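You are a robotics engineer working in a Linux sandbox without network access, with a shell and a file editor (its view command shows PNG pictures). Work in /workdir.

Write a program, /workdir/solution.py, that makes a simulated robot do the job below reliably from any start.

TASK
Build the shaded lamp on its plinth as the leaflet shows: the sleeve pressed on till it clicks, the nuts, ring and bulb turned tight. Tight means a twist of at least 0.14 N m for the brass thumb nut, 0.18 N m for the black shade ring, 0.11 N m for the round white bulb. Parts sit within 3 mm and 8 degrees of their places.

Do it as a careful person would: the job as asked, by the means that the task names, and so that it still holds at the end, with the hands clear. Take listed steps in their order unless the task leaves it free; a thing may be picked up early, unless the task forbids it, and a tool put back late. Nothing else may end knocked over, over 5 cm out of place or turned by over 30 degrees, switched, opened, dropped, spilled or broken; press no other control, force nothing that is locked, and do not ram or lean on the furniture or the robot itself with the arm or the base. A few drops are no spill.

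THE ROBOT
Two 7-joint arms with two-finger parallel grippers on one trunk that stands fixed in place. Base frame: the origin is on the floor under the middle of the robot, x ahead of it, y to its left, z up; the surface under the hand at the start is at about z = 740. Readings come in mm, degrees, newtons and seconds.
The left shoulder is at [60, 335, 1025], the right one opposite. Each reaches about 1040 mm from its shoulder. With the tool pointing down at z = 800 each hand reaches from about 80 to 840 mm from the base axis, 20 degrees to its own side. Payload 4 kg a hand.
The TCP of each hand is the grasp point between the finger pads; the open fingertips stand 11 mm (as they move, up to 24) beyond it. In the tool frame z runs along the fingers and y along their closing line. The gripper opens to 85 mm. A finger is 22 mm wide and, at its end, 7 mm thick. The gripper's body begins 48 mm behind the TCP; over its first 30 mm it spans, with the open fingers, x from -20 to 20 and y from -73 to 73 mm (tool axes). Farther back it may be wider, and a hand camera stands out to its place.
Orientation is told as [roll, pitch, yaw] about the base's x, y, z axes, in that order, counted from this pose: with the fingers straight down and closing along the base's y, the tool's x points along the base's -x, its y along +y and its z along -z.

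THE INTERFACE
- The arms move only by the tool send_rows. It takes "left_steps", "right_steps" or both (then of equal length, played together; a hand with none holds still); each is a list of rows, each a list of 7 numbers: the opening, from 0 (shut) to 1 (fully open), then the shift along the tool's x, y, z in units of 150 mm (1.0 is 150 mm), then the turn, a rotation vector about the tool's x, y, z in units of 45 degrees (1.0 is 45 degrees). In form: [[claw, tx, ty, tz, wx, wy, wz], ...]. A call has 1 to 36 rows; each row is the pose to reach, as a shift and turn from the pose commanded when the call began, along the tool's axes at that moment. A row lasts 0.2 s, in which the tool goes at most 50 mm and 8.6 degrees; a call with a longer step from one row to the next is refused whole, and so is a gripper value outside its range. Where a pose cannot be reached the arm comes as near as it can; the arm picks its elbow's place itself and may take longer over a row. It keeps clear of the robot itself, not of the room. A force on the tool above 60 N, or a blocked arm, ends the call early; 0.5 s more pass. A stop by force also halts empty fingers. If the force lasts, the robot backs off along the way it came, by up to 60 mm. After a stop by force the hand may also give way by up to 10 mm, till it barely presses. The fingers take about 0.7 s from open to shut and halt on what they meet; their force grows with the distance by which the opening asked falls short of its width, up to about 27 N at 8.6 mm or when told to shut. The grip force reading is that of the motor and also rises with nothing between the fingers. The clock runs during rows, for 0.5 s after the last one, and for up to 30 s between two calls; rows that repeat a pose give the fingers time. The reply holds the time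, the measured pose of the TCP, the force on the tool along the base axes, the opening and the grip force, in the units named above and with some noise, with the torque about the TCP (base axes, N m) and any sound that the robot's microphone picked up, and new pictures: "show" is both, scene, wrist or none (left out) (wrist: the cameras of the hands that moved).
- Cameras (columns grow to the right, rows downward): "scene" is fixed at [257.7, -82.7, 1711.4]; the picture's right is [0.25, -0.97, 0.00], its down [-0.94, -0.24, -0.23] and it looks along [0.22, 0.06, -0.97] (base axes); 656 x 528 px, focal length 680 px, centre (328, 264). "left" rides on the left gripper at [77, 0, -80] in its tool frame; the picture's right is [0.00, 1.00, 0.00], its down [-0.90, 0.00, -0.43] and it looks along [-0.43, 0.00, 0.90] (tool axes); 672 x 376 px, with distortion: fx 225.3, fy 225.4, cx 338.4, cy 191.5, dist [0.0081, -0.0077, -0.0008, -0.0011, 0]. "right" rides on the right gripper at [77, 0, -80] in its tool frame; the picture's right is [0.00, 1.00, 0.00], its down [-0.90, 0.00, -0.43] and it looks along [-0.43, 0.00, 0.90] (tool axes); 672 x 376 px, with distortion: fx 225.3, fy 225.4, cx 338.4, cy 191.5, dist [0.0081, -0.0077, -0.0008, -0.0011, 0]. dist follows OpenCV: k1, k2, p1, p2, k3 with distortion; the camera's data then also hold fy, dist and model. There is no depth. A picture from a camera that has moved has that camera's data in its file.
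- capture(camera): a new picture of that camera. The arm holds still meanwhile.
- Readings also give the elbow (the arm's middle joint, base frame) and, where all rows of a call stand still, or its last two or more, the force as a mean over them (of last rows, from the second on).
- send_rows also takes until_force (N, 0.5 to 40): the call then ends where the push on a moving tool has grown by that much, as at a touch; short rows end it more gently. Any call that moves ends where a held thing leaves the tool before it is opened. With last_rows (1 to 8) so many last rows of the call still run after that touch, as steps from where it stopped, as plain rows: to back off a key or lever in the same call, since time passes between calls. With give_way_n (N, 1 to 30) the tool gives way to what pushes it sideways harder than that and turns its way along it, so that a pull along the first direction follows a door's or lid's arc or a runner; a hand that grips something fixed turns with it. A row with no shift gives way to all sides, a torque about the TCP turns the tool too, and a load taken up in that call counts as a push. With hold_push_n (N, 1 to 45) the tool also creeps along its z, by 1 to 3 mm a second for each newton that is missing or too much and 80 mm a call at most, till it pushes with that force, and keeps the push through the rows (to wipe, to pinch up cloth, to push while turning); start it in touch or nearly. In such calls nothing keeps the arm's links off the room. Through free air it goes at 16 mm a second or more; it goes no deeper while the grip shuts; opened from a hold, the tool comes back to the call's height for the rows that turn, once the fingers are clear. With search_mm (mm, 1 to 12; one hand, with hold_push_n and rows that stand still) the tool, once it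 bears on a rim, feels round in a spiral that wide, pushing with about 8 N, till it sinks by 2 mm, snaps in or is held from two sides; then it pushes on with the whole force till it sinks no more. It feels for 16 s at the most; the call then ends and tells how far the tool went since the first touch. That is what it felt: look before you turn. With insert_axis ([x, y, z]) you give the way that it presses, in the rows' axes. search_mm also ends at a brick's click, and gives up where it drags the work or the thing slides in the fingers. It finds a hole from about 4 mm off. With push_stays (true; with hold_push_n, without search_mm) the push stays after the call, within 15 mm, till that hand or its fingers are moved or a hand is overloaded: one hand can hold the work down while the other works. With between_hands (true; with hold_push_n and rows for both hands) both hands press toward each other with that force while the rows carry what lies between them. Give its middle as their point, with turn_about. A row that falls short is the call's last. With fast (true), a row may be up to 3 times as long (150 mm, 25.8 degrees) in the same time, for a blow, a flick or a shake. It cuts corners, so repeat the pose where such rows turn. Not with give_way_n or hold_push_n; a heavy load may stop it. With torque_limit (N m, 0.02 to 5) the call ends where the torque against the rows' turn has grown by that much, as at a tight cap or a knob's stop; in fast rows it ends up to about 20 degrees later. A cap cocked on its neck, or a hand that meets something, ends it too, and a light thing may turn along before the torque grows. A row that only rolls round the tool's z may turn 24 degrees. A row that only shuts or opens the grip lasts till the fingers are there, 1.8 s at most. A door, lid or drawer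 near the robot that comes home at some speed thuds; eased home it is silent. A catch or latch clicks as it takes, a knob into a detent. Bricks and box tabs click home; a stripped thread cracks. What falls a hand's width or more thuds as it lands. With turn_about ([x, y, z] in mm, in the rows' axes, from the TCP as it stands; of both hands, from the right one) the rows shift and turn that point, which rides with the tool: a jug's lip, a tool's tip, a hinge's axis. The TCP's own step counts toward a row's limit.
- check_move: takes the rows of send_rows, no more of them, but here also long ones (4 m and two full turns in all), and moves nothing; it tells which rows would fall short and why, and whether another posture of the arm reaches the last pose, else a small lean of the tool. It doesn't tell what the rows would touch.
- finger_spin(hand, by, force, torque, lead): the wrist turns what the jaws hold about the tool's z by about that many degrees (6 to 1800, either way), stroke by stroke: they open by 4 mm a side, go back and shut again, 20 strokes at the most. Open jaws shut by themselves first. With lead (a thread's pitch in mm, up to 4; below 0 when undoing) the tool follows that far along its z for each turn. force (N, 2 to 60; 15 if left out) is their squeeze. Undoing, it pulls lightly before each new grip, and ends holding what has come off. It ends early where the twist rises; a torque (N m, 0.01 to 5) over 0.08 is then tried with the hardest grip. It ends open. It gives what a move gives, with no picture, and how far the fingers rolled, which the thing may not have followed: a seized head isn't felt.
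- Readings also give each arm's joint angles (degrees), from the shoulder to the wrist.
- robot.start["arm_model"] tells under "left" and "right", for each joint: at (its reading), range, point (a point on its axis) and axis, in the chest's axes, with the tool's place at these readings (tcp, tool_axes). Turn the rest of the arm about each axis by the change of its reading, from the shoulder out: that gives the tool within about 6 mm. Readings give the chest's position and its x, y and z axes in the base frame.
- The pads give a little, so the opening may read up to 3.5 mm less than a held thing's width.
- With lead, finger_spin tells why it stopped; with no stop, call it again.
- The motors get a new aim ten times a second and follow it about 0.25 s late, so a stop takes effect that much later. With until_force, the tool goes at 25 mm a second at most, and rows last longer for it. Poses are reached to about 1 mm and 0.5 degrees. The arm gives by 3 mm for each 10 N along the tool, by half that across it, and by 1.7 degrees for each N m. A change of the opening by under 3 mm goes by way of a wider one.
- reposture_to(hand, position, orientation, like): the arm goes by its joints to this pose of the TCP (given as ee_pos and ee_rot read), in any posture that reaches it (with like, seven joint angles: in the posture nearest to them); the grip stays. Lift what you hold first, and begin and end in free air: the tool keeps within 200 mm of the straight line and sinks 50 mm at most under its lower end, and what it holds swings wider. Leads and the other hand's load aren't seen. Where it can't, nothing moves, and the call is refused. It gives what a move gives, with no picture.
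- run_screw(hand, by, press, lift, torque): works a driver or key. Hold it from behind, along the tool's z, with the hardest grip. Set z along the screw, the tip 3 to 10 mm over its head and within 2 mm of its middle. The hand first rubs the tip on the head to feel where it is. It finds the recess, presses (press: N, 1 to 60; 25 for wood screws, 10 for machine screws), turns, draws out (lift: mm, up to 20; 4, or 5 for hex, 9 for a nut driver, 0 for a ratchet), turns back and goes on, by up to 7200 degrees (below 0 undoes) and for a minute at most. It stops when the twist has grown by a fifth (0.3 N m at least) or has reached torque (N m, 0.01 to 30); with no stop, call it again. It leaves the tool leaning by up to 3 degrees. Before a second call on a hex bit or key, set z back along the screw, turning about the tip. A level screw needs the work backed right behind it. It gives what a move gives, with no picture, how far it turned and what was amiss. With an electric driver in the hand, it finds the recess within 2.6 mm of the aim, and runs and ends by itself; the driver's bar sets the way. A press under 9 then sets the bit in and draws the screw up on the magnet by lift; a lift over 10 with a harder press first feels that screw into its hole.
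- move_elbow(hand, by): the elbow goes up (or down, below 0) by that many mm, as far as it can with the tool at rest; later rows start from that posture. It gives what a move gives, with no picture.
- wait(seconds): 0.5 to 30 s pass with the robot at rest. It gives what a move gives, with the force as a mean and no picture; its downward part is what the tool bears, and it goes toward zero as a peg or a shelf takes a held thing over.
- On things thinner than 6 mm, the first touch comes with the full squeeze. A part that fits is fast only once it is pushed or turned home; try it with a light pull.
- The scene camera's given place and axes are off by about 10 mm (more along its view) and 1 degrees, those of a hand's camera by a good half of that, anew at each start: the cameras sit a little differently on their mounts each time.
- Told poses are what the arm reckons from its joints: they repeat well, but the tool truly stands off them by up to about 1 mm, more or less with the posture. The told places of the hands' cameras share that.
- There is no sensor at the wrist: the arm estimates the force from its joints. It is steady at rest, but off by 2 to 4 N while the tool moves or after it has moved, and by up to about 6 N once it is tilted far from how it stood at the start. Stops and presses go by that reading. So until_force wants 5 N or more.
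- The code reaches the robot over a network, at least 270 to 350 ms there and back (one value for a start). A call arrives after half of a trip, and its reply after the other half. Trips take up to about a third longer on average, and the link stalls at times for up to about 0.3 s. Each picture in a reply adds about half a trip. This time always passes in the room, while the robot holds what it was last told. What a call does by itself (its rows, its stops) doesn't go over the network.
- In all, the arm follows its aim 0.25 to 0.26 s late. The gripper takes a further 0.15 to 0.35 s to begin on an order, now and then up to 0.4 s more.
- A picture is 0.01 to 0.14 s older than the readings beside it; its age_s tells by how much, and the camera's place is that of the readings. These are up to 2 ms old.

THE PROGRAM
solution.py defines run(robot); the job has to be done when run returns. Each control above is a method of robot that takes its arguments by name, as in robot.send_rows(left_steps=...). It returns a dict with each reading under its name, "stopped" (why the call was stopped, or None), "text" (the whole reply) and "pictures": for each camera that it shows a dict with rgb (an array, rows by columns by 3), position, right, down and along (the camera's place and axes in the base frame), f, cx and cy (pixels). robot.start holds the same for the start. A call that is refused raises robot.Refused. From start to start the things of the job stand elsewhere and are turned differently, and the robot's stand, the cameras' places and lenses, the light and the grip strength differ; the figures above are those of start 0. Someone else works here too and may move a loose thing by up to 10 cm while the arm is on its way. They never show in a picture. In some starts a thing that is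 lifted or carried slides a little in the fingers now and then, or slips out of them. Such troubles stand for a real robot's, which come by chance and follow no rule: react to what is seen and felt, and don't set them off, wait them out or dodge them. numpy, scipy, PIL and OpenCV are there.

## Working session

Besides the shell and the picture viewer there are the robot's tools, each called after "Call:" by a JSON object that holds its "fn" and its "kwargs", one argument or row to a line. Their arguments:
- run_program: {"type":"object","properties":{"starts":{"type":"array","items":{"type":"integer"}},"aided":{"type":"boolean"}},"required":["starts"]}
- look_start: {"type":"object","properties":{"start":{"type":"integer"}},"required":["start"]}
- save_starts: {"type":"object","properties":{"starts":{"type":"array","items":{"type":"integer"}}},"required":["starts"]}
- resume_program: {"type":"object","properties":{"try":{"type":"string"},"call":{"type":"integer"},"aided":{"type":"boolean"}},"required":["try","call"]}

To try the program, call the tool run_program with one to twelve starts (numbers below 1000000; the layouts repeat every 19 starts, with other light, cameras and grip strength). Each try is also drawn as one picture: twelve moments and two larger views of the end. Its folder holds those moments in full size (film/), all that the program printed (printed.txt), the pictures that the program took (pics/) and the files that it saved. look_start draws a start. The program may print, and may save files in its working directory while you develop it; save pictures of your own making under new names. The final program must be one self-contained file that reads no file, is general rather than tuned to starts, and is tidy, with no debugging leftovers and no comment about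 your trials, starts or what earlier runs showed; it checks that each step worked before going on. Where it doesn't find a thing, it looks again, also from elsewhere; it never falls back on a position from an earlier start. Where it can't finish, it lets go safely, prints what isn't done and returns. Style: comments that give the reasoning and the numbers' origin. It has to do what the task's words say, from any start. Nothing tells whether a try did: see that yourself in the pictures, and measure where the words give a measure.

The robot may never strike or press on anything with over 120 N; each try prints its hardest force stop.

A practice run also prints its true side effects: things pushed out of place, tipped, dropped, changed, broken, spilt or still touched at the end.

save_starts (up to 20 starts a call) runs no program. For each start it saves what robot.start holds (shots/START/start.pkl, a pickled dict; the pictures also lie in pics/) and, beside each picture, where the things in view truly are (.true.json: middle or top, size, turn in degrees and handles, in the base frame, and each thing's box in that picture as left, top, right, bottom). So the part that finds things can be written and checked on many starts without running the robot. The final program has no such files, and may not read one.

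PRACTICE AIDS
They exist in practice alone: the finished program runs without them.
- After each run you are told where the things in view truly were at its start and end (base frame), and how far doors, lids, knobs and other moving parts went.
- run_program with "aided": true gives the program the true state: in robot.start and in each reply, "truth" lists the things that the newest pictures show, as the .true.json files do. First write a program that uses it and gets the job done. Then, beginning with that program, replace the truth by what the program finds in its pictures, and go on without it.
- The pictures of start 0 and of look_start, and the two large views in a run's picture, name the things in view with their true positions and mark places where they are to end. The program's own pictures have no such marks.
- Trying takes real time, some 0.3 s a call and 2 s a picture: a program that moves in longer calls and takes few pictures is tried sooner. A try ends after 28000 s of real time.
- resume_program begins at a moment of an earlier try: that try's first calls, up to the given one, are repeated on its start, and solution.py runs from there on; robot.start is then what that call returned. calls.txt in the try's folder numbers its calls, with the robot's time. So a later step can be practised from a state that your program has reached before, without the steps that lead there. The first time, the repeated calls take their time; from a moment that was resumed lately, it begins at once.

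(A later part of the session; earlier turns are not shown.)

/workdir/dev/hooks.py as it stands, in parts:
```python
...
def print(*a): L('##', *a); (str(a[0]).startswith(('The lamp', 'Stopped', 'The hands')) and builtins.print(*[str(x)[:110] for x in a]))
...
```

```bash
cd /workdir; grep -h "locate thumb nut" runs/050_start245/log.txt | head -5; cat dev/lg.sh; cat dev/hooks.py | head -120
```

```text
  52/ 218   locate thumb nut (137, 192) [240.0, 200.6, 748.9] tilt 39 | err [-1.0, 0.6, 0.9] true tilt 37 7.7s
  52/ 224   locate thumb nut (137, 192) [240.4, 22.4, 750.5] tilt 91 | err [-0.6, 0.4, 0.5] true tilt 90 6.0s
 197/ 398   locate thumb nut (87, 87) [241.5, 201.2, 748.4] tilt 38 | err [0.5, 1.2, 0.4] true tilt 37 0.9s
 231/ 445   locate thumb nut (87, 87) [314.7, -38.8, 758.0] tilt 0 | err [0.7, 1.2, 0.0] true tilt 0 1.3s
 457/ 834   locate thumb nut (87, 87) [241.0, 23.7, 750.4] tilt 90 | err [0.0, 1.7, 0.4] true tilt 90 1.0s
#!/bin/bash
# lg.sh RUN_startS [from_time to_time]: short log (no moves) or full log between robot times
f=/workdir/runs/$1/log.txt
if [ -z "$2" ]; then grep -v -E '^ *[0-9]+/ *[0-9]+ +([0-9]+ [LR] |pic|> (plan|find_lamp|see_held|look_round|inspect|put_on|screw))' $f | sed -E 's/^ *([0-9]+)\/ *[0-9]+ +/\1 /; s/, /,/g; s/true tilt/tt/' | cut -c1-${W:-200}
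else awk -F/ -v a=$2 -v b=$3 '$1+0>=a && $1+0<=b' $f | grep -v -E ' pic |> (plan|find_lamp|see_held)' | sed -E 's/^ *([0-9]+)\/ *[0-9]+ +/\1 /; s/, /,/g; s/true tilt/tt/; s/hand\): //' | cut -c1-${W:-260}; fi


# ======== development hooks
import zlib, builtins, time, os, traceback, pickle, resource
_log = open('log.txt', 'w'); _T0 = time.time(); _J = [None]
def L(*a): builtins.print('%4.0f/%4.0f' % (_J[0].link.reading['time'] if _J[0] else 0, time.time() - _T0), *a, file=_log, flush=True)
def print(*a): L('##', *a); (str(a[0]).startswith(('The lamp', 'Stopped', 'The hands')) and builtins.print(*[str(x)[:110] for x in a]))
def r1(x): return np.round(x, 1).tolist()
_KEY = {'plinth': 'lamp plinth', 'holder': 'porcelain', 'thumb nut': 'thumb nut', 'insert': 'contact insert', 'sleeve': 'sleeve', 'shade': 'enamel', 'shade ring': 'shade ring', 'bulb': 'white bulb'}
_TR = {}
def vs(part, pose):
    if pose is None: return 'NONE'
    c = pose(part.shape.height / 2 * UP); s = f'{r1(c)} tilt {pose.tilt:.0f}'
    T = [t for t in _TR.get('now', []) if _KEY[part.name] in t['name']]
    if T:
        t = min(T, key=lambda t: np.linalg.norm(c - t['centre'])); s += f" | err {r1(c - t['centre'])} true tilt {t['tilt']}"
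    return s
_call = Link.__call__; _N = [0]; _JF = [5]
def call(self, control, **kw):
    try: r = _call(self, control, **kw)
    except Trouble as t: L('  REFUSED', t); raise
    _N[0] += 1
    if r.get('truth'): _TR['now'] = r['truth']
    side = kw.get('hand') or kw.get('camera') or ('left' if 'left_steps' in kw else 'right' if 'right_steps' in kw else _J[0].arm.side)
    ex = [x[:170] for x in r['text'].split('\n') if not x.startswith(('left_', 'right_', 'time', 'chest', 'left joints', 'right joints', 'every row', 'stopped'))]
    if control == 'check_move':
        if ex: L('   check', ex)
    elif control == 'capture': L('   pic', side)
    else:
        g = self.reading; rows = kw.get(side + '_steps', [])
        L(f'   {_N[0]} {side[0].upper()} {control if control != "send_rows" else len(rows)}', 'f%d' % kw['until_force'] if 'until_force' in kw else '', g[side + '_ee_pos'], g[side + '_ee_rot'], 'F', g[side + '_ft_force'], 'Tz', g[side + '_torque'][2], 'w', g[side + '_grip_width'], g[side + '_finger_force'], 'j', np.round(g[side + '_joint angles']).astype(int).tolist()[_JF[0]:], (r['stopped'] or '').replace('the force on the tool changed by as much as was asked', 'TOUCH').replace('the commanded pose', 'cmd')[11:110], ex or '')
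    return r
Link.__call__ = call
_send = Arm.send
def send(self, rows, *a, **o):
    told = self.aim @ Pose(np.multiply(rows[-1][1:4], 150), turn(rows[-1][4:], 45))
    r = _send(self, rows, *a, **o); _E.append(self.pose.p - told.p)
    if not r and np.linalg.norm(_E[-1]) > 1.5: L('      off', r1(_E[-1]))
    return r
_E = []; Arm.send = send
_fit = fit; _F = [None]
def fit(shape, pose, views, *a, **k):
    r = _fit(shape, pose, views, *a, **k); _F[0] = r; _F.append(r); del _F[1:-6]; return r
_locate = locate
def locate(part, views, bench, others, places, was=None):
    t = time.time(); p = _locate(part, views, bench, others, places, was)
    L('  locate', part.name, places.shape[:2], vs(part, p), '%.1fs' % (time.time() - t)); return p
def hook(name, before=None, after=None):
    f = getattr(Job, name)
    def g(self, *a, **k):
        L(' >', name, *[x.name for x in a if isinstance(x, Part)])
        s = before(self, *a) if before else None
        try: r = f(self, *a, **k)
        except Trouble as t: L(' !', name, t); raise
        if after: L(' <', name, after(self, r, s, *a))
        return r
    setattr(Job, name, g)
hook('survey', after=lambda j, r, s: f'board {r1(j.bench.board.p)} mounts {[r1(a.mount) for a in j.arms]} plinth {r1(j.plinth.pose.p)}')
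hook('plan', after=lambda j, p, s, part, *a: p and f'{p.arm.side} final {p.final} lean {angle(p.grasp.axis, -UP):.0f} grasp {r1(p.grasp.p)} open {p.opening:.0f} picktilt {angle((p.start @ p.grasp).axis, -UP):.0f} posture {r1(p.arm.posture(p.start @ p.grasp))} -> {r1(p.goal.p)} tilt {p.goal.tilt:.0f} posture {r1(p.arm.posture(p.goal @ p.hold))}')
hook('find_lamp', before=lambda j, part, *a: j.base_of(part).pose, after=lambda j, r, s, part, *a: f'{j.base_of(part).name} moved {r1(j.base_of(part).pose.p - s.p)} {s.gap(j.base_of(part).pose)[1]:.2f}deg share {_F[0][1]:.2f} n {_F[0][2]:.0f} ' + vs(j.base_of(part), j.base_of(part).pose))
hook('see_held', before=lambda j, v: j.arm.in_hand, after=lambda j, r, s, v: f'moved {r1(j.arm.in_hand(j.arm.held.shape.middle) - s(j.arm.held.shape.middle))} {angle(s.axis, j.arm.in_hand.axis):.1f}deg shares {[round(float(f[1]), 2) for f in _F[-4:]]} ' + vs(j.arm.held, j.arm.pose @ j.arm.in_hand))
hook('inspect', after=lambda j, r, s, part: f'left {r if r is None else round(float(r), 1)} shares {[round(float(f[1]), 2) for f in _F[-3:]]} ' + vs(part, part.pose))
hook('screw', after=lambda j, r, s, part, *a: f'tight {part.tight} left {part.left:.1f}')
hook('find_axis', after=lambda j, r, s, part: f'{np.round(r, 2)} was {r1(part.pose.p)} z {_F[0][0].p[2]:.1f} share {_F[0][1]:.2f} ' + vs(part, _F[0][0]))
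_tw = Arm.twist; _TW = []
def twist(self):
    _TW.append(_tw(self))
    if len(_TW) % 2 == 0: L('  PROOF', round(_TW[-2] - _TW[-1], 2), self.link.clicked)
    return _TW[-1]
Arm.twist = twist
for _n in ("make_room", "nudge", "take_off", "pick_up", 'put_on', 'set_down', 'recover', 'look_round', 'click_home', 'straighten'): hook(_n)
def _state(j):
    P = lambda p: None if p is None else (p.p, p.R)
    return dict(board=P(j.bench.board), maps=zlib.compress(pickle.dumps((j.bench.elsewhere, j.bench.barred))), things=[(P(t.pose), t.placed, t.home, t.left, t.tight) for t in [j.plinth] + j.parts], arm=j.arms.index(j.arm),
                arms=[(a.mount, a.mat, P(a.aim), a.opening, a.strength) for a in j.arms], clicked=j.link.clicked, n=_N[0])
def _load(j, f):
    s = pickle.load(open(f, 'rb')); P = lambda p: None if p is None else Pose(*p); b = P(s['board']); _N[0] = s['n']
    j.bench = Bench(b)
    if 'maps' in s: j.bench.elsewhere, j.bench.barred = pickle.loads(zlib.decompress(s['maps']))
    for t, (p, *r) in zip([j.plinth] + j.parts, s['things']): t.pose = P(p); t.placed, t.home, t.left, t.tight = r
    for a, (m, mat, aim, o, st) in zip(j.arms, s['arms']): a.mount, a.mat, a.aim, a.opening, a.strength = m, mat, P(aim), o, st
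    j.arm, j.link.clicked = j.arms[s['arm']], s['clicked']
_mount = Job.mount
def mount(self, part):
    pickle.dump(_state(self), open(f'state_{_N[0]}.pkl', 'wb')); L('=== mount', part.name, 'at call', _N[0]); _mount(self, part)
Job.mount = mount
_init = Job.__init__
def init(self, robot): _init(self, robot); _J[0] = self
Job.__init__ = init
_run = run
def run(robot):
    try: _run(robot)
    except Exception: L(traceback.format_exc()); builtins.print(traceback.format_exc()[-600:])
    L('aim error median', np.median(np.abs(_E), 0).round(2))
_find = Job.find
def find(self, part, views):
    if views and _TR.get('now') and (part.pose is None or part.pose.tilt > 3 or any(_KEY[part.name] in t['name'] and (t['tilt'] > 3 or np.linalg.norm(part.pose(part.shape.height / 2 * UP) - t['centre']) > 6 and part.shape is not NUT) for t in _TR['now']) or part.shape in (NUT, INSERT)):
        V = [dict(rgb=cv2.imencode('.png', v.rgb)[1], f=v.f, centre=v.centre, K=v.K, size=v.size, pose=(v.pose.p, v.pose.R), free=v.free, mat=v.mat) for v in views]
        pickle.dump(dict(state=_state(self), part=self.parts.index(part), views=V, truth=_TR['now']), open(f'find_{_N[0]}.pkl', 'wb'))
    return _find(self, part, views)
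Job.find = find
```

```bash
cd /workdir; sed -i 's/ \\| err \\\[(\[^\\\]\]\*)\\\] tt (\\d+)/ \\| err \\[([^\\]]*)\\] true tilt (\\d+)/' w/slips.py; grep -n "true tilt" w/slips.py; python3 w/slips.py | cut -c1-200 | sed 's/array//'
```

```text
19:                mm=re.search(r'locate '+part+r' \(.*?\) \[([^\]]*)\] tilt +(\d+) \| err \[([^\]]*)\] true tilt (\d+)',L[k])
031_start121 thumb nut uv [119.  54.] z 827.0 -> (([159.,  59.,   6.]), 180, 'd 41') 
031_start124 thumb nut uv [  9. -29.] z 834.0 -> (([-57.,   6.,  18.]), 180, 'd 75') 
031_start126 holder uv [ 75. 139.] z 809.0 -> (([ 57., 202.,  19.]), 0, 'd 65') 
031_start130 shade uv [ 61. -63.] z 874.0 -> (([ 100., -128.,   23.]), 0, 'd 76') 
032_start146 thumb nut uv [-115.  125.] z 805.0 -> (([-137.,  159.,   10.]), 90, 'd 40') 
033_start156 thumb nut uv [-37.  26.] z 809.0 -> (([-57.,  94.,  18.]), 0, 'd 70') 
045_start172 thumb nut uv [-20.  63.] z 836.0 -> None 
045_start175 holder uv [ 61. 114.] z 814.0 -> (([ 62., 193.,  19.]), 0, 'd 79') 
045_start175 sleeve uv [-24. 181.] z 819.0 -> (([-63., 241.,  32.]), 0, 'd 72') 
045_start176 thumb nut uv [-36.  32.] z 809.0 -> (([-61.,   3.,  18.]), 0, 'd 38') 
045_start183 thumb nut uv [-125.  -62.] z 799.0 -> (([-147.,  -56.,    6.]), 0, 'd 23') 
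045_start183 shade uv [-36. -77.] z 873.0 -> (([  39., -132.,   23.]), 0, 'd 93') 
045_start187 shade ring uv [51.  1.] z 859.0 -> None 
045_start188 shade ring uv [ 60. -63.] z 872.0 -> (([  69., -116.,   19.]), 180, 'd 54') 
045_start188 shade ring uv [ 59. -64.] z 874.0 -> (([  69., -116.,   19.]), 180, 'd 53') 
046_start4015 thumb nut uv [-11. -27.] z 834.0 -> (([-19.,  26.,  21.]), 32, 'd 53') 
047_start200 thumb nut uv [ 9. 50.] z 833.0 -> (([-65.,  66.,  18.]), 180, 'd 76') 
047_start206 thumb nut uv [-120.   61.] z 813.0 -> (([-137.,   75.,    6.]), 180, 'd 22') 
047_start207 thumb nut uv [-131.  190.] z 835.0 -> (([-152.,  242.,    6.]), 0, 'd 56') 
048_start210 thumb nut uv [-61.  63.] z 835.0 -> (([-89.,  59.,  18.]), 0, 'd 28') 
048_start212 thumb nut uv [-11.  67.] z 834.0 -> (([20., 83., 20.]), 31, 'd 35') 
050_start236 holder uv [ 76. 109.] z 824.0 -> (([ 79., 156.,  19.]), 0, 'd 47') 
050_start236 thumb nut uv [-8. 18.] z 833.0 -> (([-72.,  11.,  18.]), 0, 'd 64') 
050_start238 thumb nut uv [-29.  26.] z 818.0 -> (([-58.,  60.,  18.]), 0, 'd 45') 
050_start240 shade uv [-6. 56.] z 876.0 -> (([-28., -33.,  34.]), 19, 'd 91') 
050_start244 thumb nut uv [123. 185.] z 828.0 -> (([-134.,  107.,    8.]), 40, 'd 268') heard: thud, thud
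050_start245 thumb nut uv [-56.  12.] z 801.0 -> (([-82.,  25.,  18.]), 0, 'd 29') 
```

```bash
cd /workdir; cat dev/src/e_arm.py
```

```text
# ---------------------------------------------------------------- the arms

class Trouble(Exception):
    """A step went amiss; another try may mend it."""


class Blocked(Trouble):
    """A part can't be seen or reached, which may be due to another one."""


class Link:
    """The robot's controls, with its latest readings."""

    def __init__(self, robot):
        self.robot, self.reading = robot, dict(robot.start)
        self.clicked = False    # the sleeve's catch was heard to take, and not to let go since

    def __call__(self, control, **arguments):
        try:
            reply = getattr(self.robot, control)(**arguments)
        except self.robot.Refused as refusal:
            raise Trouble(f'{control} was refused: {refusal}')
        self.reading.update(reply)
        for line in reply['text'].splitlines():
            if line.startswith('heard'):
                for sound in re.findall('snap|pop', line):
                    self.clicked = sound == 'snap'
        return reply


class Arm:
    UPPER, FORE, HAND = 421, 314, 310   # shoulder to elbow to wrist to TCP, from the arm's model

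    def __init__(self, link, side):
        self.link, self.side, self.out = link, side, 1 if side == 'left' else -1
        self.shoulder = np.array([60, 335 * self.out, 1025])
        self.rest = Pose([380, 440 * self.out, 1060], tool_axes(yaw=70 * self.out))    # above the leaflets
        self.aim, self.opening = self.pose, 85      # what it was last told
        self.strength = 27                          # of its full grip, till that has been read
        self.mount, self.mat = np.zeros(6), None    # of its camera
        self.held, self.in_hand = None, None        # a part, and its pose in the tool frame

    @property
    def pose(self):
        return Pose(self.link.reading[self.side + '_ee_pos'], tool_axes(*self.link.reading[self.side + '_ee_rot']))

    @property
    def width(self):
        return self.link.reading[self.side + '_grip_width']

    @property
    def grip_force(self):
        return self.link.reading[self.side + '_finger_force']

    def twist(self):
        """The torque against a forward roll of the upright tool, as a mean at rest."""
        return self.link('wait', seconds=0.5)[self.side + '_torque'][2]

    @property
    def wound(self):
        """The last joint's reading, signed so that it rises as the tool rolls forward."""
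        return self.out * self.link.reading[self.side + '_joint angles'][6]

    @property
    def flipped(self):
        """The wrist has passed through straight, and now bends the other way, near its stops."""
        return self.link.reading[self.side + '_joint angles'][5] < 0

    def posture(self, pose=None):
        """The last joint's angle (+-175 at most; it falls as the tool rolls forward), the wrist's
        bend (117 at most), how much of that is backward, against the elbow's, and the wrist's
        distance from the shoulder (245 to 735 mm). For a pose yet to be reached, the elbow is
        reckoned up and 25 degrees outward, as the arm carries it."""
        elbow = self.link.reading[self.side + '_elbow'] - self.shoulder if pose is None else None
        pose = pose or self.pose
        wrist = pose(-self.HAND * UP) - self.shoulder
        reach = np.linalg.norm(wrist)
        if elbow is None:
            line = wrist / reach
            up = unit(UP - line * line[2])
            along = (self.UPPER ** 2 - self.FORE ** 2 + reach ** 2) / (2 * reach)
            across = math.sqrt(max(self.UPPER ** 2 - along ** 2, 0))
            elbow = along * line + across * (0.91 * up + 0.42 * self.out * np.cross(up, line))
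        forearm = (wrist - elbow) @ pose.R
        backward = angle(pose.axis, np.cross(np.cross(elbow, wrist), wrist - elbow)) - 90
        return math.degrees(math.atan2(forearm[1], forearm[0])), angle(forearm, UP), backward, reach

    def strain(self, pose):
        """0 for a pose that is easy to take, more near the joints' ends, infinite beyond them.
        Bent backward, the wrist may flip on the way; behind x = 30 it meets the trunk."""
        roll, bend, backward, reach = self.posture(pose)
        over = np.array([abs(roll) - 115, bend - 97, 40 - bend, (reach - 680) / 1.5, (305 - reach) / 1.5,
                         (105 - pose(-self.HAND * UP)[0]) / 1.5])
        return np.maximum(over, 0).sum() + 2 * max(backward - 5, 0) if over.max() < 33 else math.inf

    def route(self, start, end, step=40):
        """Poses along the straight line, a row apart. The tool rolls the way round that keeps
        its last joint off the stops."""
        lean = Rotation.from_matrix(swing(start.axis, end.axis)).as_rotvec(degrees=True)
        rest = (turn(lean, 1) @ start.R).T @ end.R
        roll = math.degrees(math.atan2(rest[1, 0], rest[0, 0]))
        here = start.gap(self.pose)
        by_joint = self.posture(None if here[1] < 3 and here[0] < 150 else start)[0] - self.posture(end)[0]
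        if abs(by_joint - roll) > 200 and abs(roll) > 20:
            roll = by_joint + wrap(roll - by_joint)
        count = math.ceil(max(np.linalg.norm(end.p - start.p) / step, math.hypot(roll, *lean) / 8, 1))
        return [Pose(start.p + (end.p - start.p) * k, turn(lean, k) @ start.R).spun(roll * k)
                for k in np.arange(1, count + 1) / count]

    def row(self, step):
        return [self.opening / 85, *map(float, step.p / 150),
                *map(float, Rotation.from_matrix(step.R).as_rotvec(degrees=True) / 45)]

    def reaches(self, poses):
        into = self.aim.inverse()
        rows = [self.row(into @ pose) for pose in poses[::-1][::math.ceil(len(poses) / 36)][::-1]]
        try:
            return 'fall short' not in self.link('check_move', **{self.side + '_steps': rows})['text']
        except Trouble:
            return False

    def send(self, rows, harmless='asked', **options):
        """Plays the rows, and returns whether one of the harmless stops ended them."""
        reply = self.link('send_rows', **{self.side + '_steps': rows}, **options)
        stopped, last = reply['stopped'] or '', Pose(np.multiply(rows[-1][1:4], 150), turn(rows[-1][4:], 45))
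        # Rows count from the pose last told. The joints stick and slip by half a mm about that,
        # and give under a load, so it is reckoned on from the rows, as the robot does.
        if "row's line" in stopped and 'until_force' in options:
            self.aim = self.aim @ Pose(unit(last.p) * (unit(last.p) @ self.aim.inverse()(self.pose.p)))
        else:
            self.aim = self.pose if stopped or 'out of reach' in reply['text'] else self.aim @ last
        if stopped and not re.search(harmless, stopped):
            raise Trouble(stopped)
        return bool(stopped)

    def trim(self):
        """After a move through the air: draws the reckoning a little towards the reading."""
        off = self.aim.inverse() @ self.pose
        self.aim = self.aim @ Pose(0.3 * off.p, turn(Rotation.from_matrix(off.R).as_rotvec(degrees=True), 0.3))

    def follow(self, poses, **options):
        """Goes through the poses, in calls of at most 36 rows and under half a turn."""
        while poses:
            here = self.aim
            count = next((k for k, pose in enumerate(poses[:36]) if here.gap(pose)[1] > 165), min(len(poses), 36))
            if self.send([self.row(here.inverse() @ pose) for pose in poses[:count]], **options):
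                return True
            far, turned = self.aim.gap(poses[count - 1])
            if far > 5 or turned > 4:
                raise Trouble(f'the {self.side} arm fell short')
            if not options and here.gap(self.aim)[0] > 20:
                self.trim()
            poses = poses[count:]
        return False

    def move(self, goal, step=25):
        far, turned = self.aim.gap(goal)
        if far > 0.3 or turned > 0.3:
            self.follow(self.route(self.aim, goal, step))

    def feel(self, goal, force=7, step=2):
        """Goes slowly towards the goal and returns whether it met something. A stop acts 0.25 s
        late, which at 2 mm a row adds about 8 N."""
        return self.follow(self.route(self.aim, goal, step), until_force=force)

    def grip(self, opening):
        opening = float(np.clip(opening, 0, 85))
        if opening != self.opening:
            self.opening = opening
            self.send([self.row(Pose())], 'left the tool')
        if not opening:
            self.strength = max(self.grip_force, 15)

    def squeeze(self, width, force):
        """The fingers' force grows evenly, to their full strength at 8.6 mm; friction takes 1.3 N.
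        They would strike a firm grip at speed, so they stop first at the least step short of it."""
        opening = width - 8.6 * (force + 1.3) / self.strength
        for _ in range(3):
            if force > 6:
                self.grip(opening + 3.1)
            self.grip(opening)
            if self.grip_force < force + 10 or force > 15:
                return
            self.grip(width + 7)    # now and then the gripper shuts with its full force instead
        raise Trouble('the gripper will not close lightly')

    def roll(self, degrees, pitch=0.0, rate=12, **options):
        """Turns the tool about its z, following a thread of that pitch, and returns how far it got.
        Above 14 degrees a row the last joint can't keep up, and the whole arm swings to help it."""
        start, count = self.aim, math.ceil(abs(degrees) / rate)
        self.send([[self.opening / 85, 0, 0, float(pitch * part / 360 / 150), 0, 0, float(part / 45)]
                   for part in degrees * np.arange(1, count + 1) / count], 'asked|left the tool', **options)
        x, y, _ = start.R.T @ self.aim.R[:, 0]
        return degrees / 2 + wrap(math.degrees(math.atan2(y, x)) - degrees / 2)

    def rewind(self):
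        """Rolls back for a full stroke. The last joint, of +-175 degrees, takes 0.9 of a roll."""
        if self.wound > -120:
            self.roll((-135 - self.wound) / 0.9)

    def unwind(self, x=400):
        """Takes a plain posture high over the bench, whatever way the joints were wound."""
        self.link('reposture_to', hand=self.side, position=[x, 260 * self.out, 1060],
                  orientation=[0, 8, 25 * self.out], like=[-10, 25, -30, 85, 10, 75, 125])
        self.aim = self.pose

    def view(self, picture=None):
        """A new picture, or a given one, with what the hand and its load hide marked."""
        picture = picture or self.link('capture', camera=self.side)['pictures'][self.side]
        # The camera's told place and the TCP's can disagree by half a mm. The TCP is what counts,
        # and the camera's stated place on the hand is, in its own axes, 35 up and 105.4 back.
        place = self.pose.p - 35 * np.array(picture['down']) - 105.4 * np.array(picture['along'])
        view = View(dict(picture, position=place), self.mount)
        view.mat = self.mat
        for slab in hand_slabs(self.width)[:5]:
            view.block(self.pose(slab.reshape(-1, 3)))
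        return view
```

```bash
cd /workdir; cat > w/poparm.py <<'EOF'
import re,glob,sys,collections
C=collections.defaultdict(lambda:[0,0])
for f in sorted(glob.glob('runs/04[5-9]_start*/log.txt')+glob.glob('runs/05*_start*/log.txt')):
    on=None;seen={}
    for l in open(f):
        m=re.search(r'> screw (shade ring|bulb)',l)
        if m: on=m[1]
        if '< screw' in l or '! screw' in l: on=None
        m=re.match(r' *\d+/ *\d+ +(\d+) ([LR]) (\d+) +(f\d+)? *\[(.*?)\] \[(.*?)\] F \[(.*?)\] Tz (\S+) w (\S+) (\S+)',l)
        if on and m:
            n=int(m[3]); g=float(m[10]); pop='pop' in l
            p=[float(x) for x in m[5].split(',')]
            key=(m[2],round(p[0]/25)*25,round((p[1]-10)/50)*50+10)
            if g>0.45 and n>1 or pop:
                C[key][0]+=1; C[key][1]+=pop
                if pop: seen[on]=seen.get(on,0)+1
    if seen: print(f[5:-8],key,seen)
for k in sorted(C): print(k,C[k])
EOF
python3 w/poparm.py
```

```text
047_start203 ('L', 525, 60) {'bulb': 1}
047_start205 ('L', 425, -40) {'bulb': 1}
048_start210 ('L', 425, -40) {'bulb': 1}
048_start218 ('R', 575, 10) {'bulb': 1}
050_start232 ('R', 425, 60) {'shade ring': 1}
050_start241 ('L', 525, 60) {'shade ring': 1}
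050_start245 ('L', 425, -40) {'shade ring': 1, 'bulb': 4}
('L', 425, -90) [54, 0]
('L', 425, -40) [177, 7]
('L', 425, 60) [16, 0]
('L', 475, -90) [12, 0]
('L', 525, -40) [66, 0]
('L', 525, 60) [61, 2]
('L', 575, -40) [12, 0]
('L', 600, 60) [32, 0]
('R', 425, -40) [24, 0]
('R', 425, 60) [86, 1]
('R', 425, 110) [28, 0]
('R', 475, -90) [16, 0]
('R', 475, 60) [17, 0]
('R', 525, -40) [64, 0]
('R', 525, 10) [14, 0]
('R', 525, 60) [81, 0]
('R', 575, -40) [16, 0]
('R', 575, 10) [15, 1]
('R', 600, 60) [6, 0]
```

```bash
cd /workdir; cat dev/src/a_geo.py; cat dev/mk.sh
```

```text
import itertools
import math
import re
from dataclasses import dataclass
from functools import lru_cache

import cv2
import numpy as np
from scipy.optimize import least_squares
from scipy.spatial.transform import Rotation

# ---------------------------------------------------------------- geometry

UP = np.array([0.0, 0.0, 1.0])
TOOL_DOWN = np.diag([-1.0, 1.0, -1.0])      # the tool's axes at roll = pitch = yaw = 0


def unit(v):
    return v / (np.linalg.norm(v, axis=-1, keepdims=True) + 1e-9)


def turn(axis, degrees):
    return Rotation.from_rotvec(np.asarray(axis, float) * degrees, degrees=True).as_matrix()


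def angle(a, b):
    return math.degrees(math.acos(np.clip(unit(a) @ unit(b), -1, 1)))


def swing(a, b):
    """The shortest rotation that takes direction a to direction b."""
    axis = np.cross(a, b)
    if np.linalg.norm(axis) < 1e-6:
        axis = np.cross(a, [0.6, 0.8, 0.0])
    return turn(unit(axis), angle(a, b))


def wrap(degrees):
    return (degrees + 180) % 360 - 180


def evenly(weights, count):
    """So many indices, spread in proportion to the weights."""
    total = np.cumsum(weights)
    return np.searchsorted(total, (np.arange(count) + 0.5) / count * total[-1])


def tool_axes(roll=0.0, pitch=0.0, yaw=0.0):
    return Rotation.from_euler('xyz', [roll, pitch, yaw], degrees=True).as_matrix() @ TOOL_DOWN


class Pose:
    """A frame: origin p and axes R (as columns). Calling it maps points out of the frame."""

    def __init__(self, p=(0, 0, 0), R=np.eye(3)):
        self.p, self.R = np.array(p, float), np.array(R, float)

    def __call__(self, points):
        return np.asarray(points, float) @ self.R.T + self.p

    def __matmul__(self, other):
        return Pose(self(other.p), self.R @ other.R)

    def inverse(self):
        return Pose(-self.p @ self.R, self.R.T)

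    def shifted(self, by):
        return Pose(self.p + by, self.R)

    def spun(self, degrees):
        """Turned about its own z."""
        return Pose(self.p, self.R @ turn(UP, degrees))

    def gap(self, other):
        """How far another pose is from this one: mm and degrees."""
        cos = (np.trace(self.R.T @ other.R) - 1) / 2
        return np.linalg.norm(other.p - self.p), math.degrees(math.acos(np.clip(cos, -1, 1)))

    @property
    def axis(self):
        return self.R[:, 2]

    @property
    def tilt(self):
        return angle(self.axis, UP)


# ---------------------------------------------------------------- the gripper

def fingertip(width):
    """How far the tips stand beyond the TCP: 11 mm open, 24 mm shut, on a link 56.8 mm long."""
    return math.sqrt(56.8 ** 2 - (width / 2 - 5.46) ** 2) - 32.04


def hand_slabs(width):
    """The hand as convex slabs in the tool frame, those that its camera sees first. Each is an
    outline of (y, z) corners, drawn out from one x to another."""
    gap, tip = width / 2, fingertip(width)
    pad = [(gap, tip), (gap + 7.5, tip), (gap + 12, tip - 16), (gap + 14, tip - 38), (gap, tip - 38)]
    links = [(gap, tip - 38), (gap + 14, tip - 38), (gap + 31, tip - 50),
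             (61 + 0.14 * width, -63 - 0.28 * width), (38, -92), (8, -78)]
    slabs = [(-half, half, np.array(corners) * [side, 1]) for half, corners in ((11, pad), (19, links)) for side in (1, -1)]
    for x0, x1, y, z0, z1 in ((-20, 20, 38, -92, -62),          # palm
                              (-42, 42, 42, -150, -85),         # motor
                              (-48, 48, 48, -330, -150),        # wrist
                              (0, 85, 52, -175, -125),          # the wing on the wrist
                              (20, 100, 20, -110, -68)):        # camera
        slabs.append((x0, x1, np.array([(-y, z0), (y, z0), (y, z1), (-y, z1)])))
    return [np.array([np.c_[np.full(len(corners), x), corners] for x in (x0, x1)]) for x0, x1, corners in slabs]


@lru_cache(64)
def hand_points(width):
    """Points on the two pads, 4 mm apart, and on the rest of the hand, 12 mm apart."""
    points = []
    for k, (low, high) in enumerate(hand_slabs(width)):
        spacing = 4 if k < 2 else 12
        edge = np.vstack([np.linspace(a, b, 2 + int(np.linalg.norm(b - a) / spacing))[1:]
                          for a, b in zip(low, np.roll(low, -1, 0))])
        face = np.vstack([low.mean(0) + (edge[::2] - low.mean(0)) * share for share in (0.33, 0.67)])
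        shifts = np.linspace(0, high[0] - low[0], 2 + int((high - low)[0, 0] / spacing))
        points.append(np.vstack([*(edge + shifts[:, None]), face, face + shifts[-1]]))
    return np.vstack(points[:2]), np.vstack(points[2:])


# ---------------------------------------------------------------- shapes

class Piece:
    """A profile of (radius, height) corners swept round an upright axis, or round a core
    rectangle of the given half sizes. Corners marked with a third entry show as edges."""

    CELL = 0.25     # mm, the grid of the inside test

    def __init__(self, profile, core=(0, 0), at=(0, 0), ball=None):
        self.corners = np.array([c[:2] for c in profile], float)
        self.core, self.at, self.ball = np.array(core, float), np.array([*at, 0.0]), ball
        self.low = self.corners.min(0) - 1
        grid = np.zeros(((self.corners.max(0) + 2 - self.low) / self.CELL).astype(int)[::-1], np.uint8)
        polygon = self.corners.copy()
        polygon[polygon[:, 0] == 0, 0] = -1     # reach over the axis, which the erosion must spare
        cv2.fillPoly(grid, [np.round((polygon - self.low) / self.CELL).astype(np.int32)], 1)
        self.grid = cv2.erode(grid, np.ones((5, 5), np.uint8))
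        rings = [self.ring(*c[:2], 2.0) for c in profile if len(c) > 2]
        self.rim = np.vstack([p for p, _ in rings])
        self.rim_way = np.vstack([np.cross(UP, out) for _, out in rings])
        self.rim_weight = np.hstack([np.full(len(p), c[2]) for (p, _), c in
                                     zip(rings, [c for c in profile if len(c) > 2])])
        self.walk = []      # (radius, height, unit step along the profile), every 2 mm
        for a, b in zip(self.corners, np.roll(self.corners, -1, 0)):
            n = max(1, round(np.linalg.norm(b - a) / 2))
            self.walk += [(*(a + (b - a) * (k + 0.5) / n), *unit(b - a)) for k in range(n) if a[0] or b[0]]
        self.walk = np.array(self.walk)

    def ring(self, radius, height, spacing):
        """Points of one level line, with their outward directions."""
        n = max(3, round(radius * math.pi / 2 / spacing))
        points, outs = [], []
        for k in range(4):
            a = (k + (np.arange(n) + 0.5) / n) * math.pi / 2
            out = np.c_[np.cos(a), np.sin(a)]
            corner = np.sign(out[0]) * self.core
            side = np.round([math.cos((k + 1) * math.pi / 2), math.sin((k + 1) * math.pi / 2)])
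            way = np.array([-side[1], side[0]])
            run = np.arange(spacing / 2, 2 * abs(way @ self.core), spacing)[:, None]
            points += [corner + radius * out, corner + radius * side + run * way]
            outs += [out, np.tile(side, (len(run), 1))]
        points, outs = np.vstack(points), np.vstack(outs)
        return np.c_[points, np.full(len(points), height)] + self.at, np.c_[outs, np.zeros(len(outs))]

    def skin(self, spacing):
        rings = [self.ring(r, h, spacing)[0] for r, h, _, _ in self.walk[::max(1, round(spacing / 2))]]
        x, y = np.meshgrid(*[np.arange(-half, half, spacing) for half in self.core])
        return np.vstack(rings + [np.c_[x.ravel(), y.ravel(), np.full(x.size, self.corners[:, 1].max())] + self.at])

    def inside(self, points):
        q = points - self.at
        r = np.hypot(np.maximum(abs(q[..., 0]) - self.core[0], 0), np.maximum(abs(q[..., 1]) - self.core[1], 0))
        column = ((r - self.low[0]) / self.CELL + 0.5).astype(int).clip(0, self.grid.shape[1] - 1)
        row = ((q[..., 2] - self.low[1]) / self.CELL + 0.5).astype(int).clip(0, self.grid.shape[0] - 1)
        return self.grid[row, column] > 0

    def outline(self, eye):
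        """Rows of (point, direction, weight) on the edges, and on the limbs as seen from eye."""
        rows = [np.c_[self.rim, self.rim_way, self.rim_weight]]
        if not self.core.any():
            e = eye - self.at
            r, h, dr, dh = self.walk.T
            # Where the line of sight grazes a cone: its normal (dh, -dr) is square to that line.
            cos = (dh * r + dr * (e[2] - h)) / (dh * math.hypot(e[0], e[1]) + 1e-9)
            on = (abs(cos) < 0.95) & (dh > 0.3)
            if self.ball:
                on &= h < self.ball[2]
            for sign in (1, -1):
                a = math.atan2(e[1], e[0]) + sign * np.arccos(cos[on])
                out = np.c_[np.cos(a), np.sin(a), np.zeros(len(a))]
                rows.append(np.c_[out * r[on, None] + np.outer(h[on], UP) + self.at,
                                  out * dr[on, None] + np.outer(dh[on], UP), np.ones(len(a))])
        if self.ball:
            radius, height, neck = self.ball
            sight = eye - height * UP
            lift = radius / np.linalg.norm(sight)
            a = np.linspace(0, 2 * math.pi, round(math.pi * radius), endpoint=False)
            out = np.c_[np.cos(a), np.sin(a), 0 * a] @ swing(UP, sight).T
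            points = height * UP + radius * (lift * unit(sight) + math.sqrt(1 - lift ** 2) * out)
            rows.append(np.c_[points, np.cross(unit(sight), out), np.ones(len(a))][points[:, 2] > neck])
        return np.vstack(rows)


class Shape:
    """A thing made of pieces. Its origin is the middle of its underside."""

    def __init__(self, *pieces):
        self.pieces = pieces
        self.round = not any(p.core.any() for p in pieces)
        self.height = max(p.corners[:, 1].max() for p in pieces)
        self.middle = (pieces[0].ball[1] if pieces[0].ball else self.height / 2) * UP
        self.radius = max(p.corners[:, 0].max() + p.core.max() for p in pieces)
        self.skin = np.vstack([p.skin(2.5 if self.radius < 65 else 5) for p in pieces])
        self.rims = np.vstack([p.ring(r, h, 6)[0] for p in pieces for r, h in p.corners])
        self.size = np.linalg.norm(self.rims - self.middle, axis=1).max()
        self.sketches = None

    def in_sight(self, points, eye):
        reach = np.arange(1.0, min(2 * self.size + 20, 90), 1.5)
        path = points[:, None] + unit(eye - points)[:, None] * reach[:, None]
        return ~np.any([p.inside(path).any(1) for p in self.pieces], 0)

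    def outline(self, eye):
        rows = np.vstack([p.outline(eye) for p in self.pieces])
        return rows[self.in_sight(rows[:, :3], eye)]

    def sketch(self, degrees):
        """Outline rows, and 24 points on the thing followed by 24 just beside it, as seen from
        +x so many degrees off the axis. They are tabled, so that many poses are tried at once."""
        if self.sketches is None:
            lines, dots = [], []
            for a in range(0, 181, 4) if self.round else [0]:
                axes = turn([0, 1, 0], a)
                eye = self.middle + 200 * axes[:, 2]
                rows, skin = self.outline(eye), self.skin[self.in_sight(self.skin, eye)]
                if self.pieces[0].ball and a < 150:     # a bulb's cap is of another colour
                    skin = skin[skin[:, 2] > 25]
                lines.append(rows[evenly(rows[:, 6], 48)])
                hull = cv2.convexHull(np.float32((self.skin - self.middle) @ axes[:, :2]))[:, 0]
                sides = np.roll(hull, -1, 0) - hull
                border = (hull + sides * np.linspace(0, 0.9, 10)[:, None, None]).swapaxes(0, 1).reshape(-1, 2)
                border = border[evenly(np.repeat(np.linalg.norm(sides, axis=1), 10), 24)]
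                dots.append(np.r_[skin[evenly(np.ones(len(skin)), 24)],
                                  self.middle + (border + 4 * unit(border)) @ axes[:, :2].T])
            self.sketches = np.float32(lines), np.float32(dots)
        row = np.minimum(np.round(degrees / 4).astype(int), len(self.sketches[0]) - 1)
        return self.sketches[0][row], self.sketches[1][row]
#!/bin/bash
# mk.sh [extra files]: solution.py = sources + extras
cd /workdir; cat dev/src/*.py "$@" > solution.py; python -c "import ast;ast.parse(open('solution.py').read())" && wc -l solution.py
```

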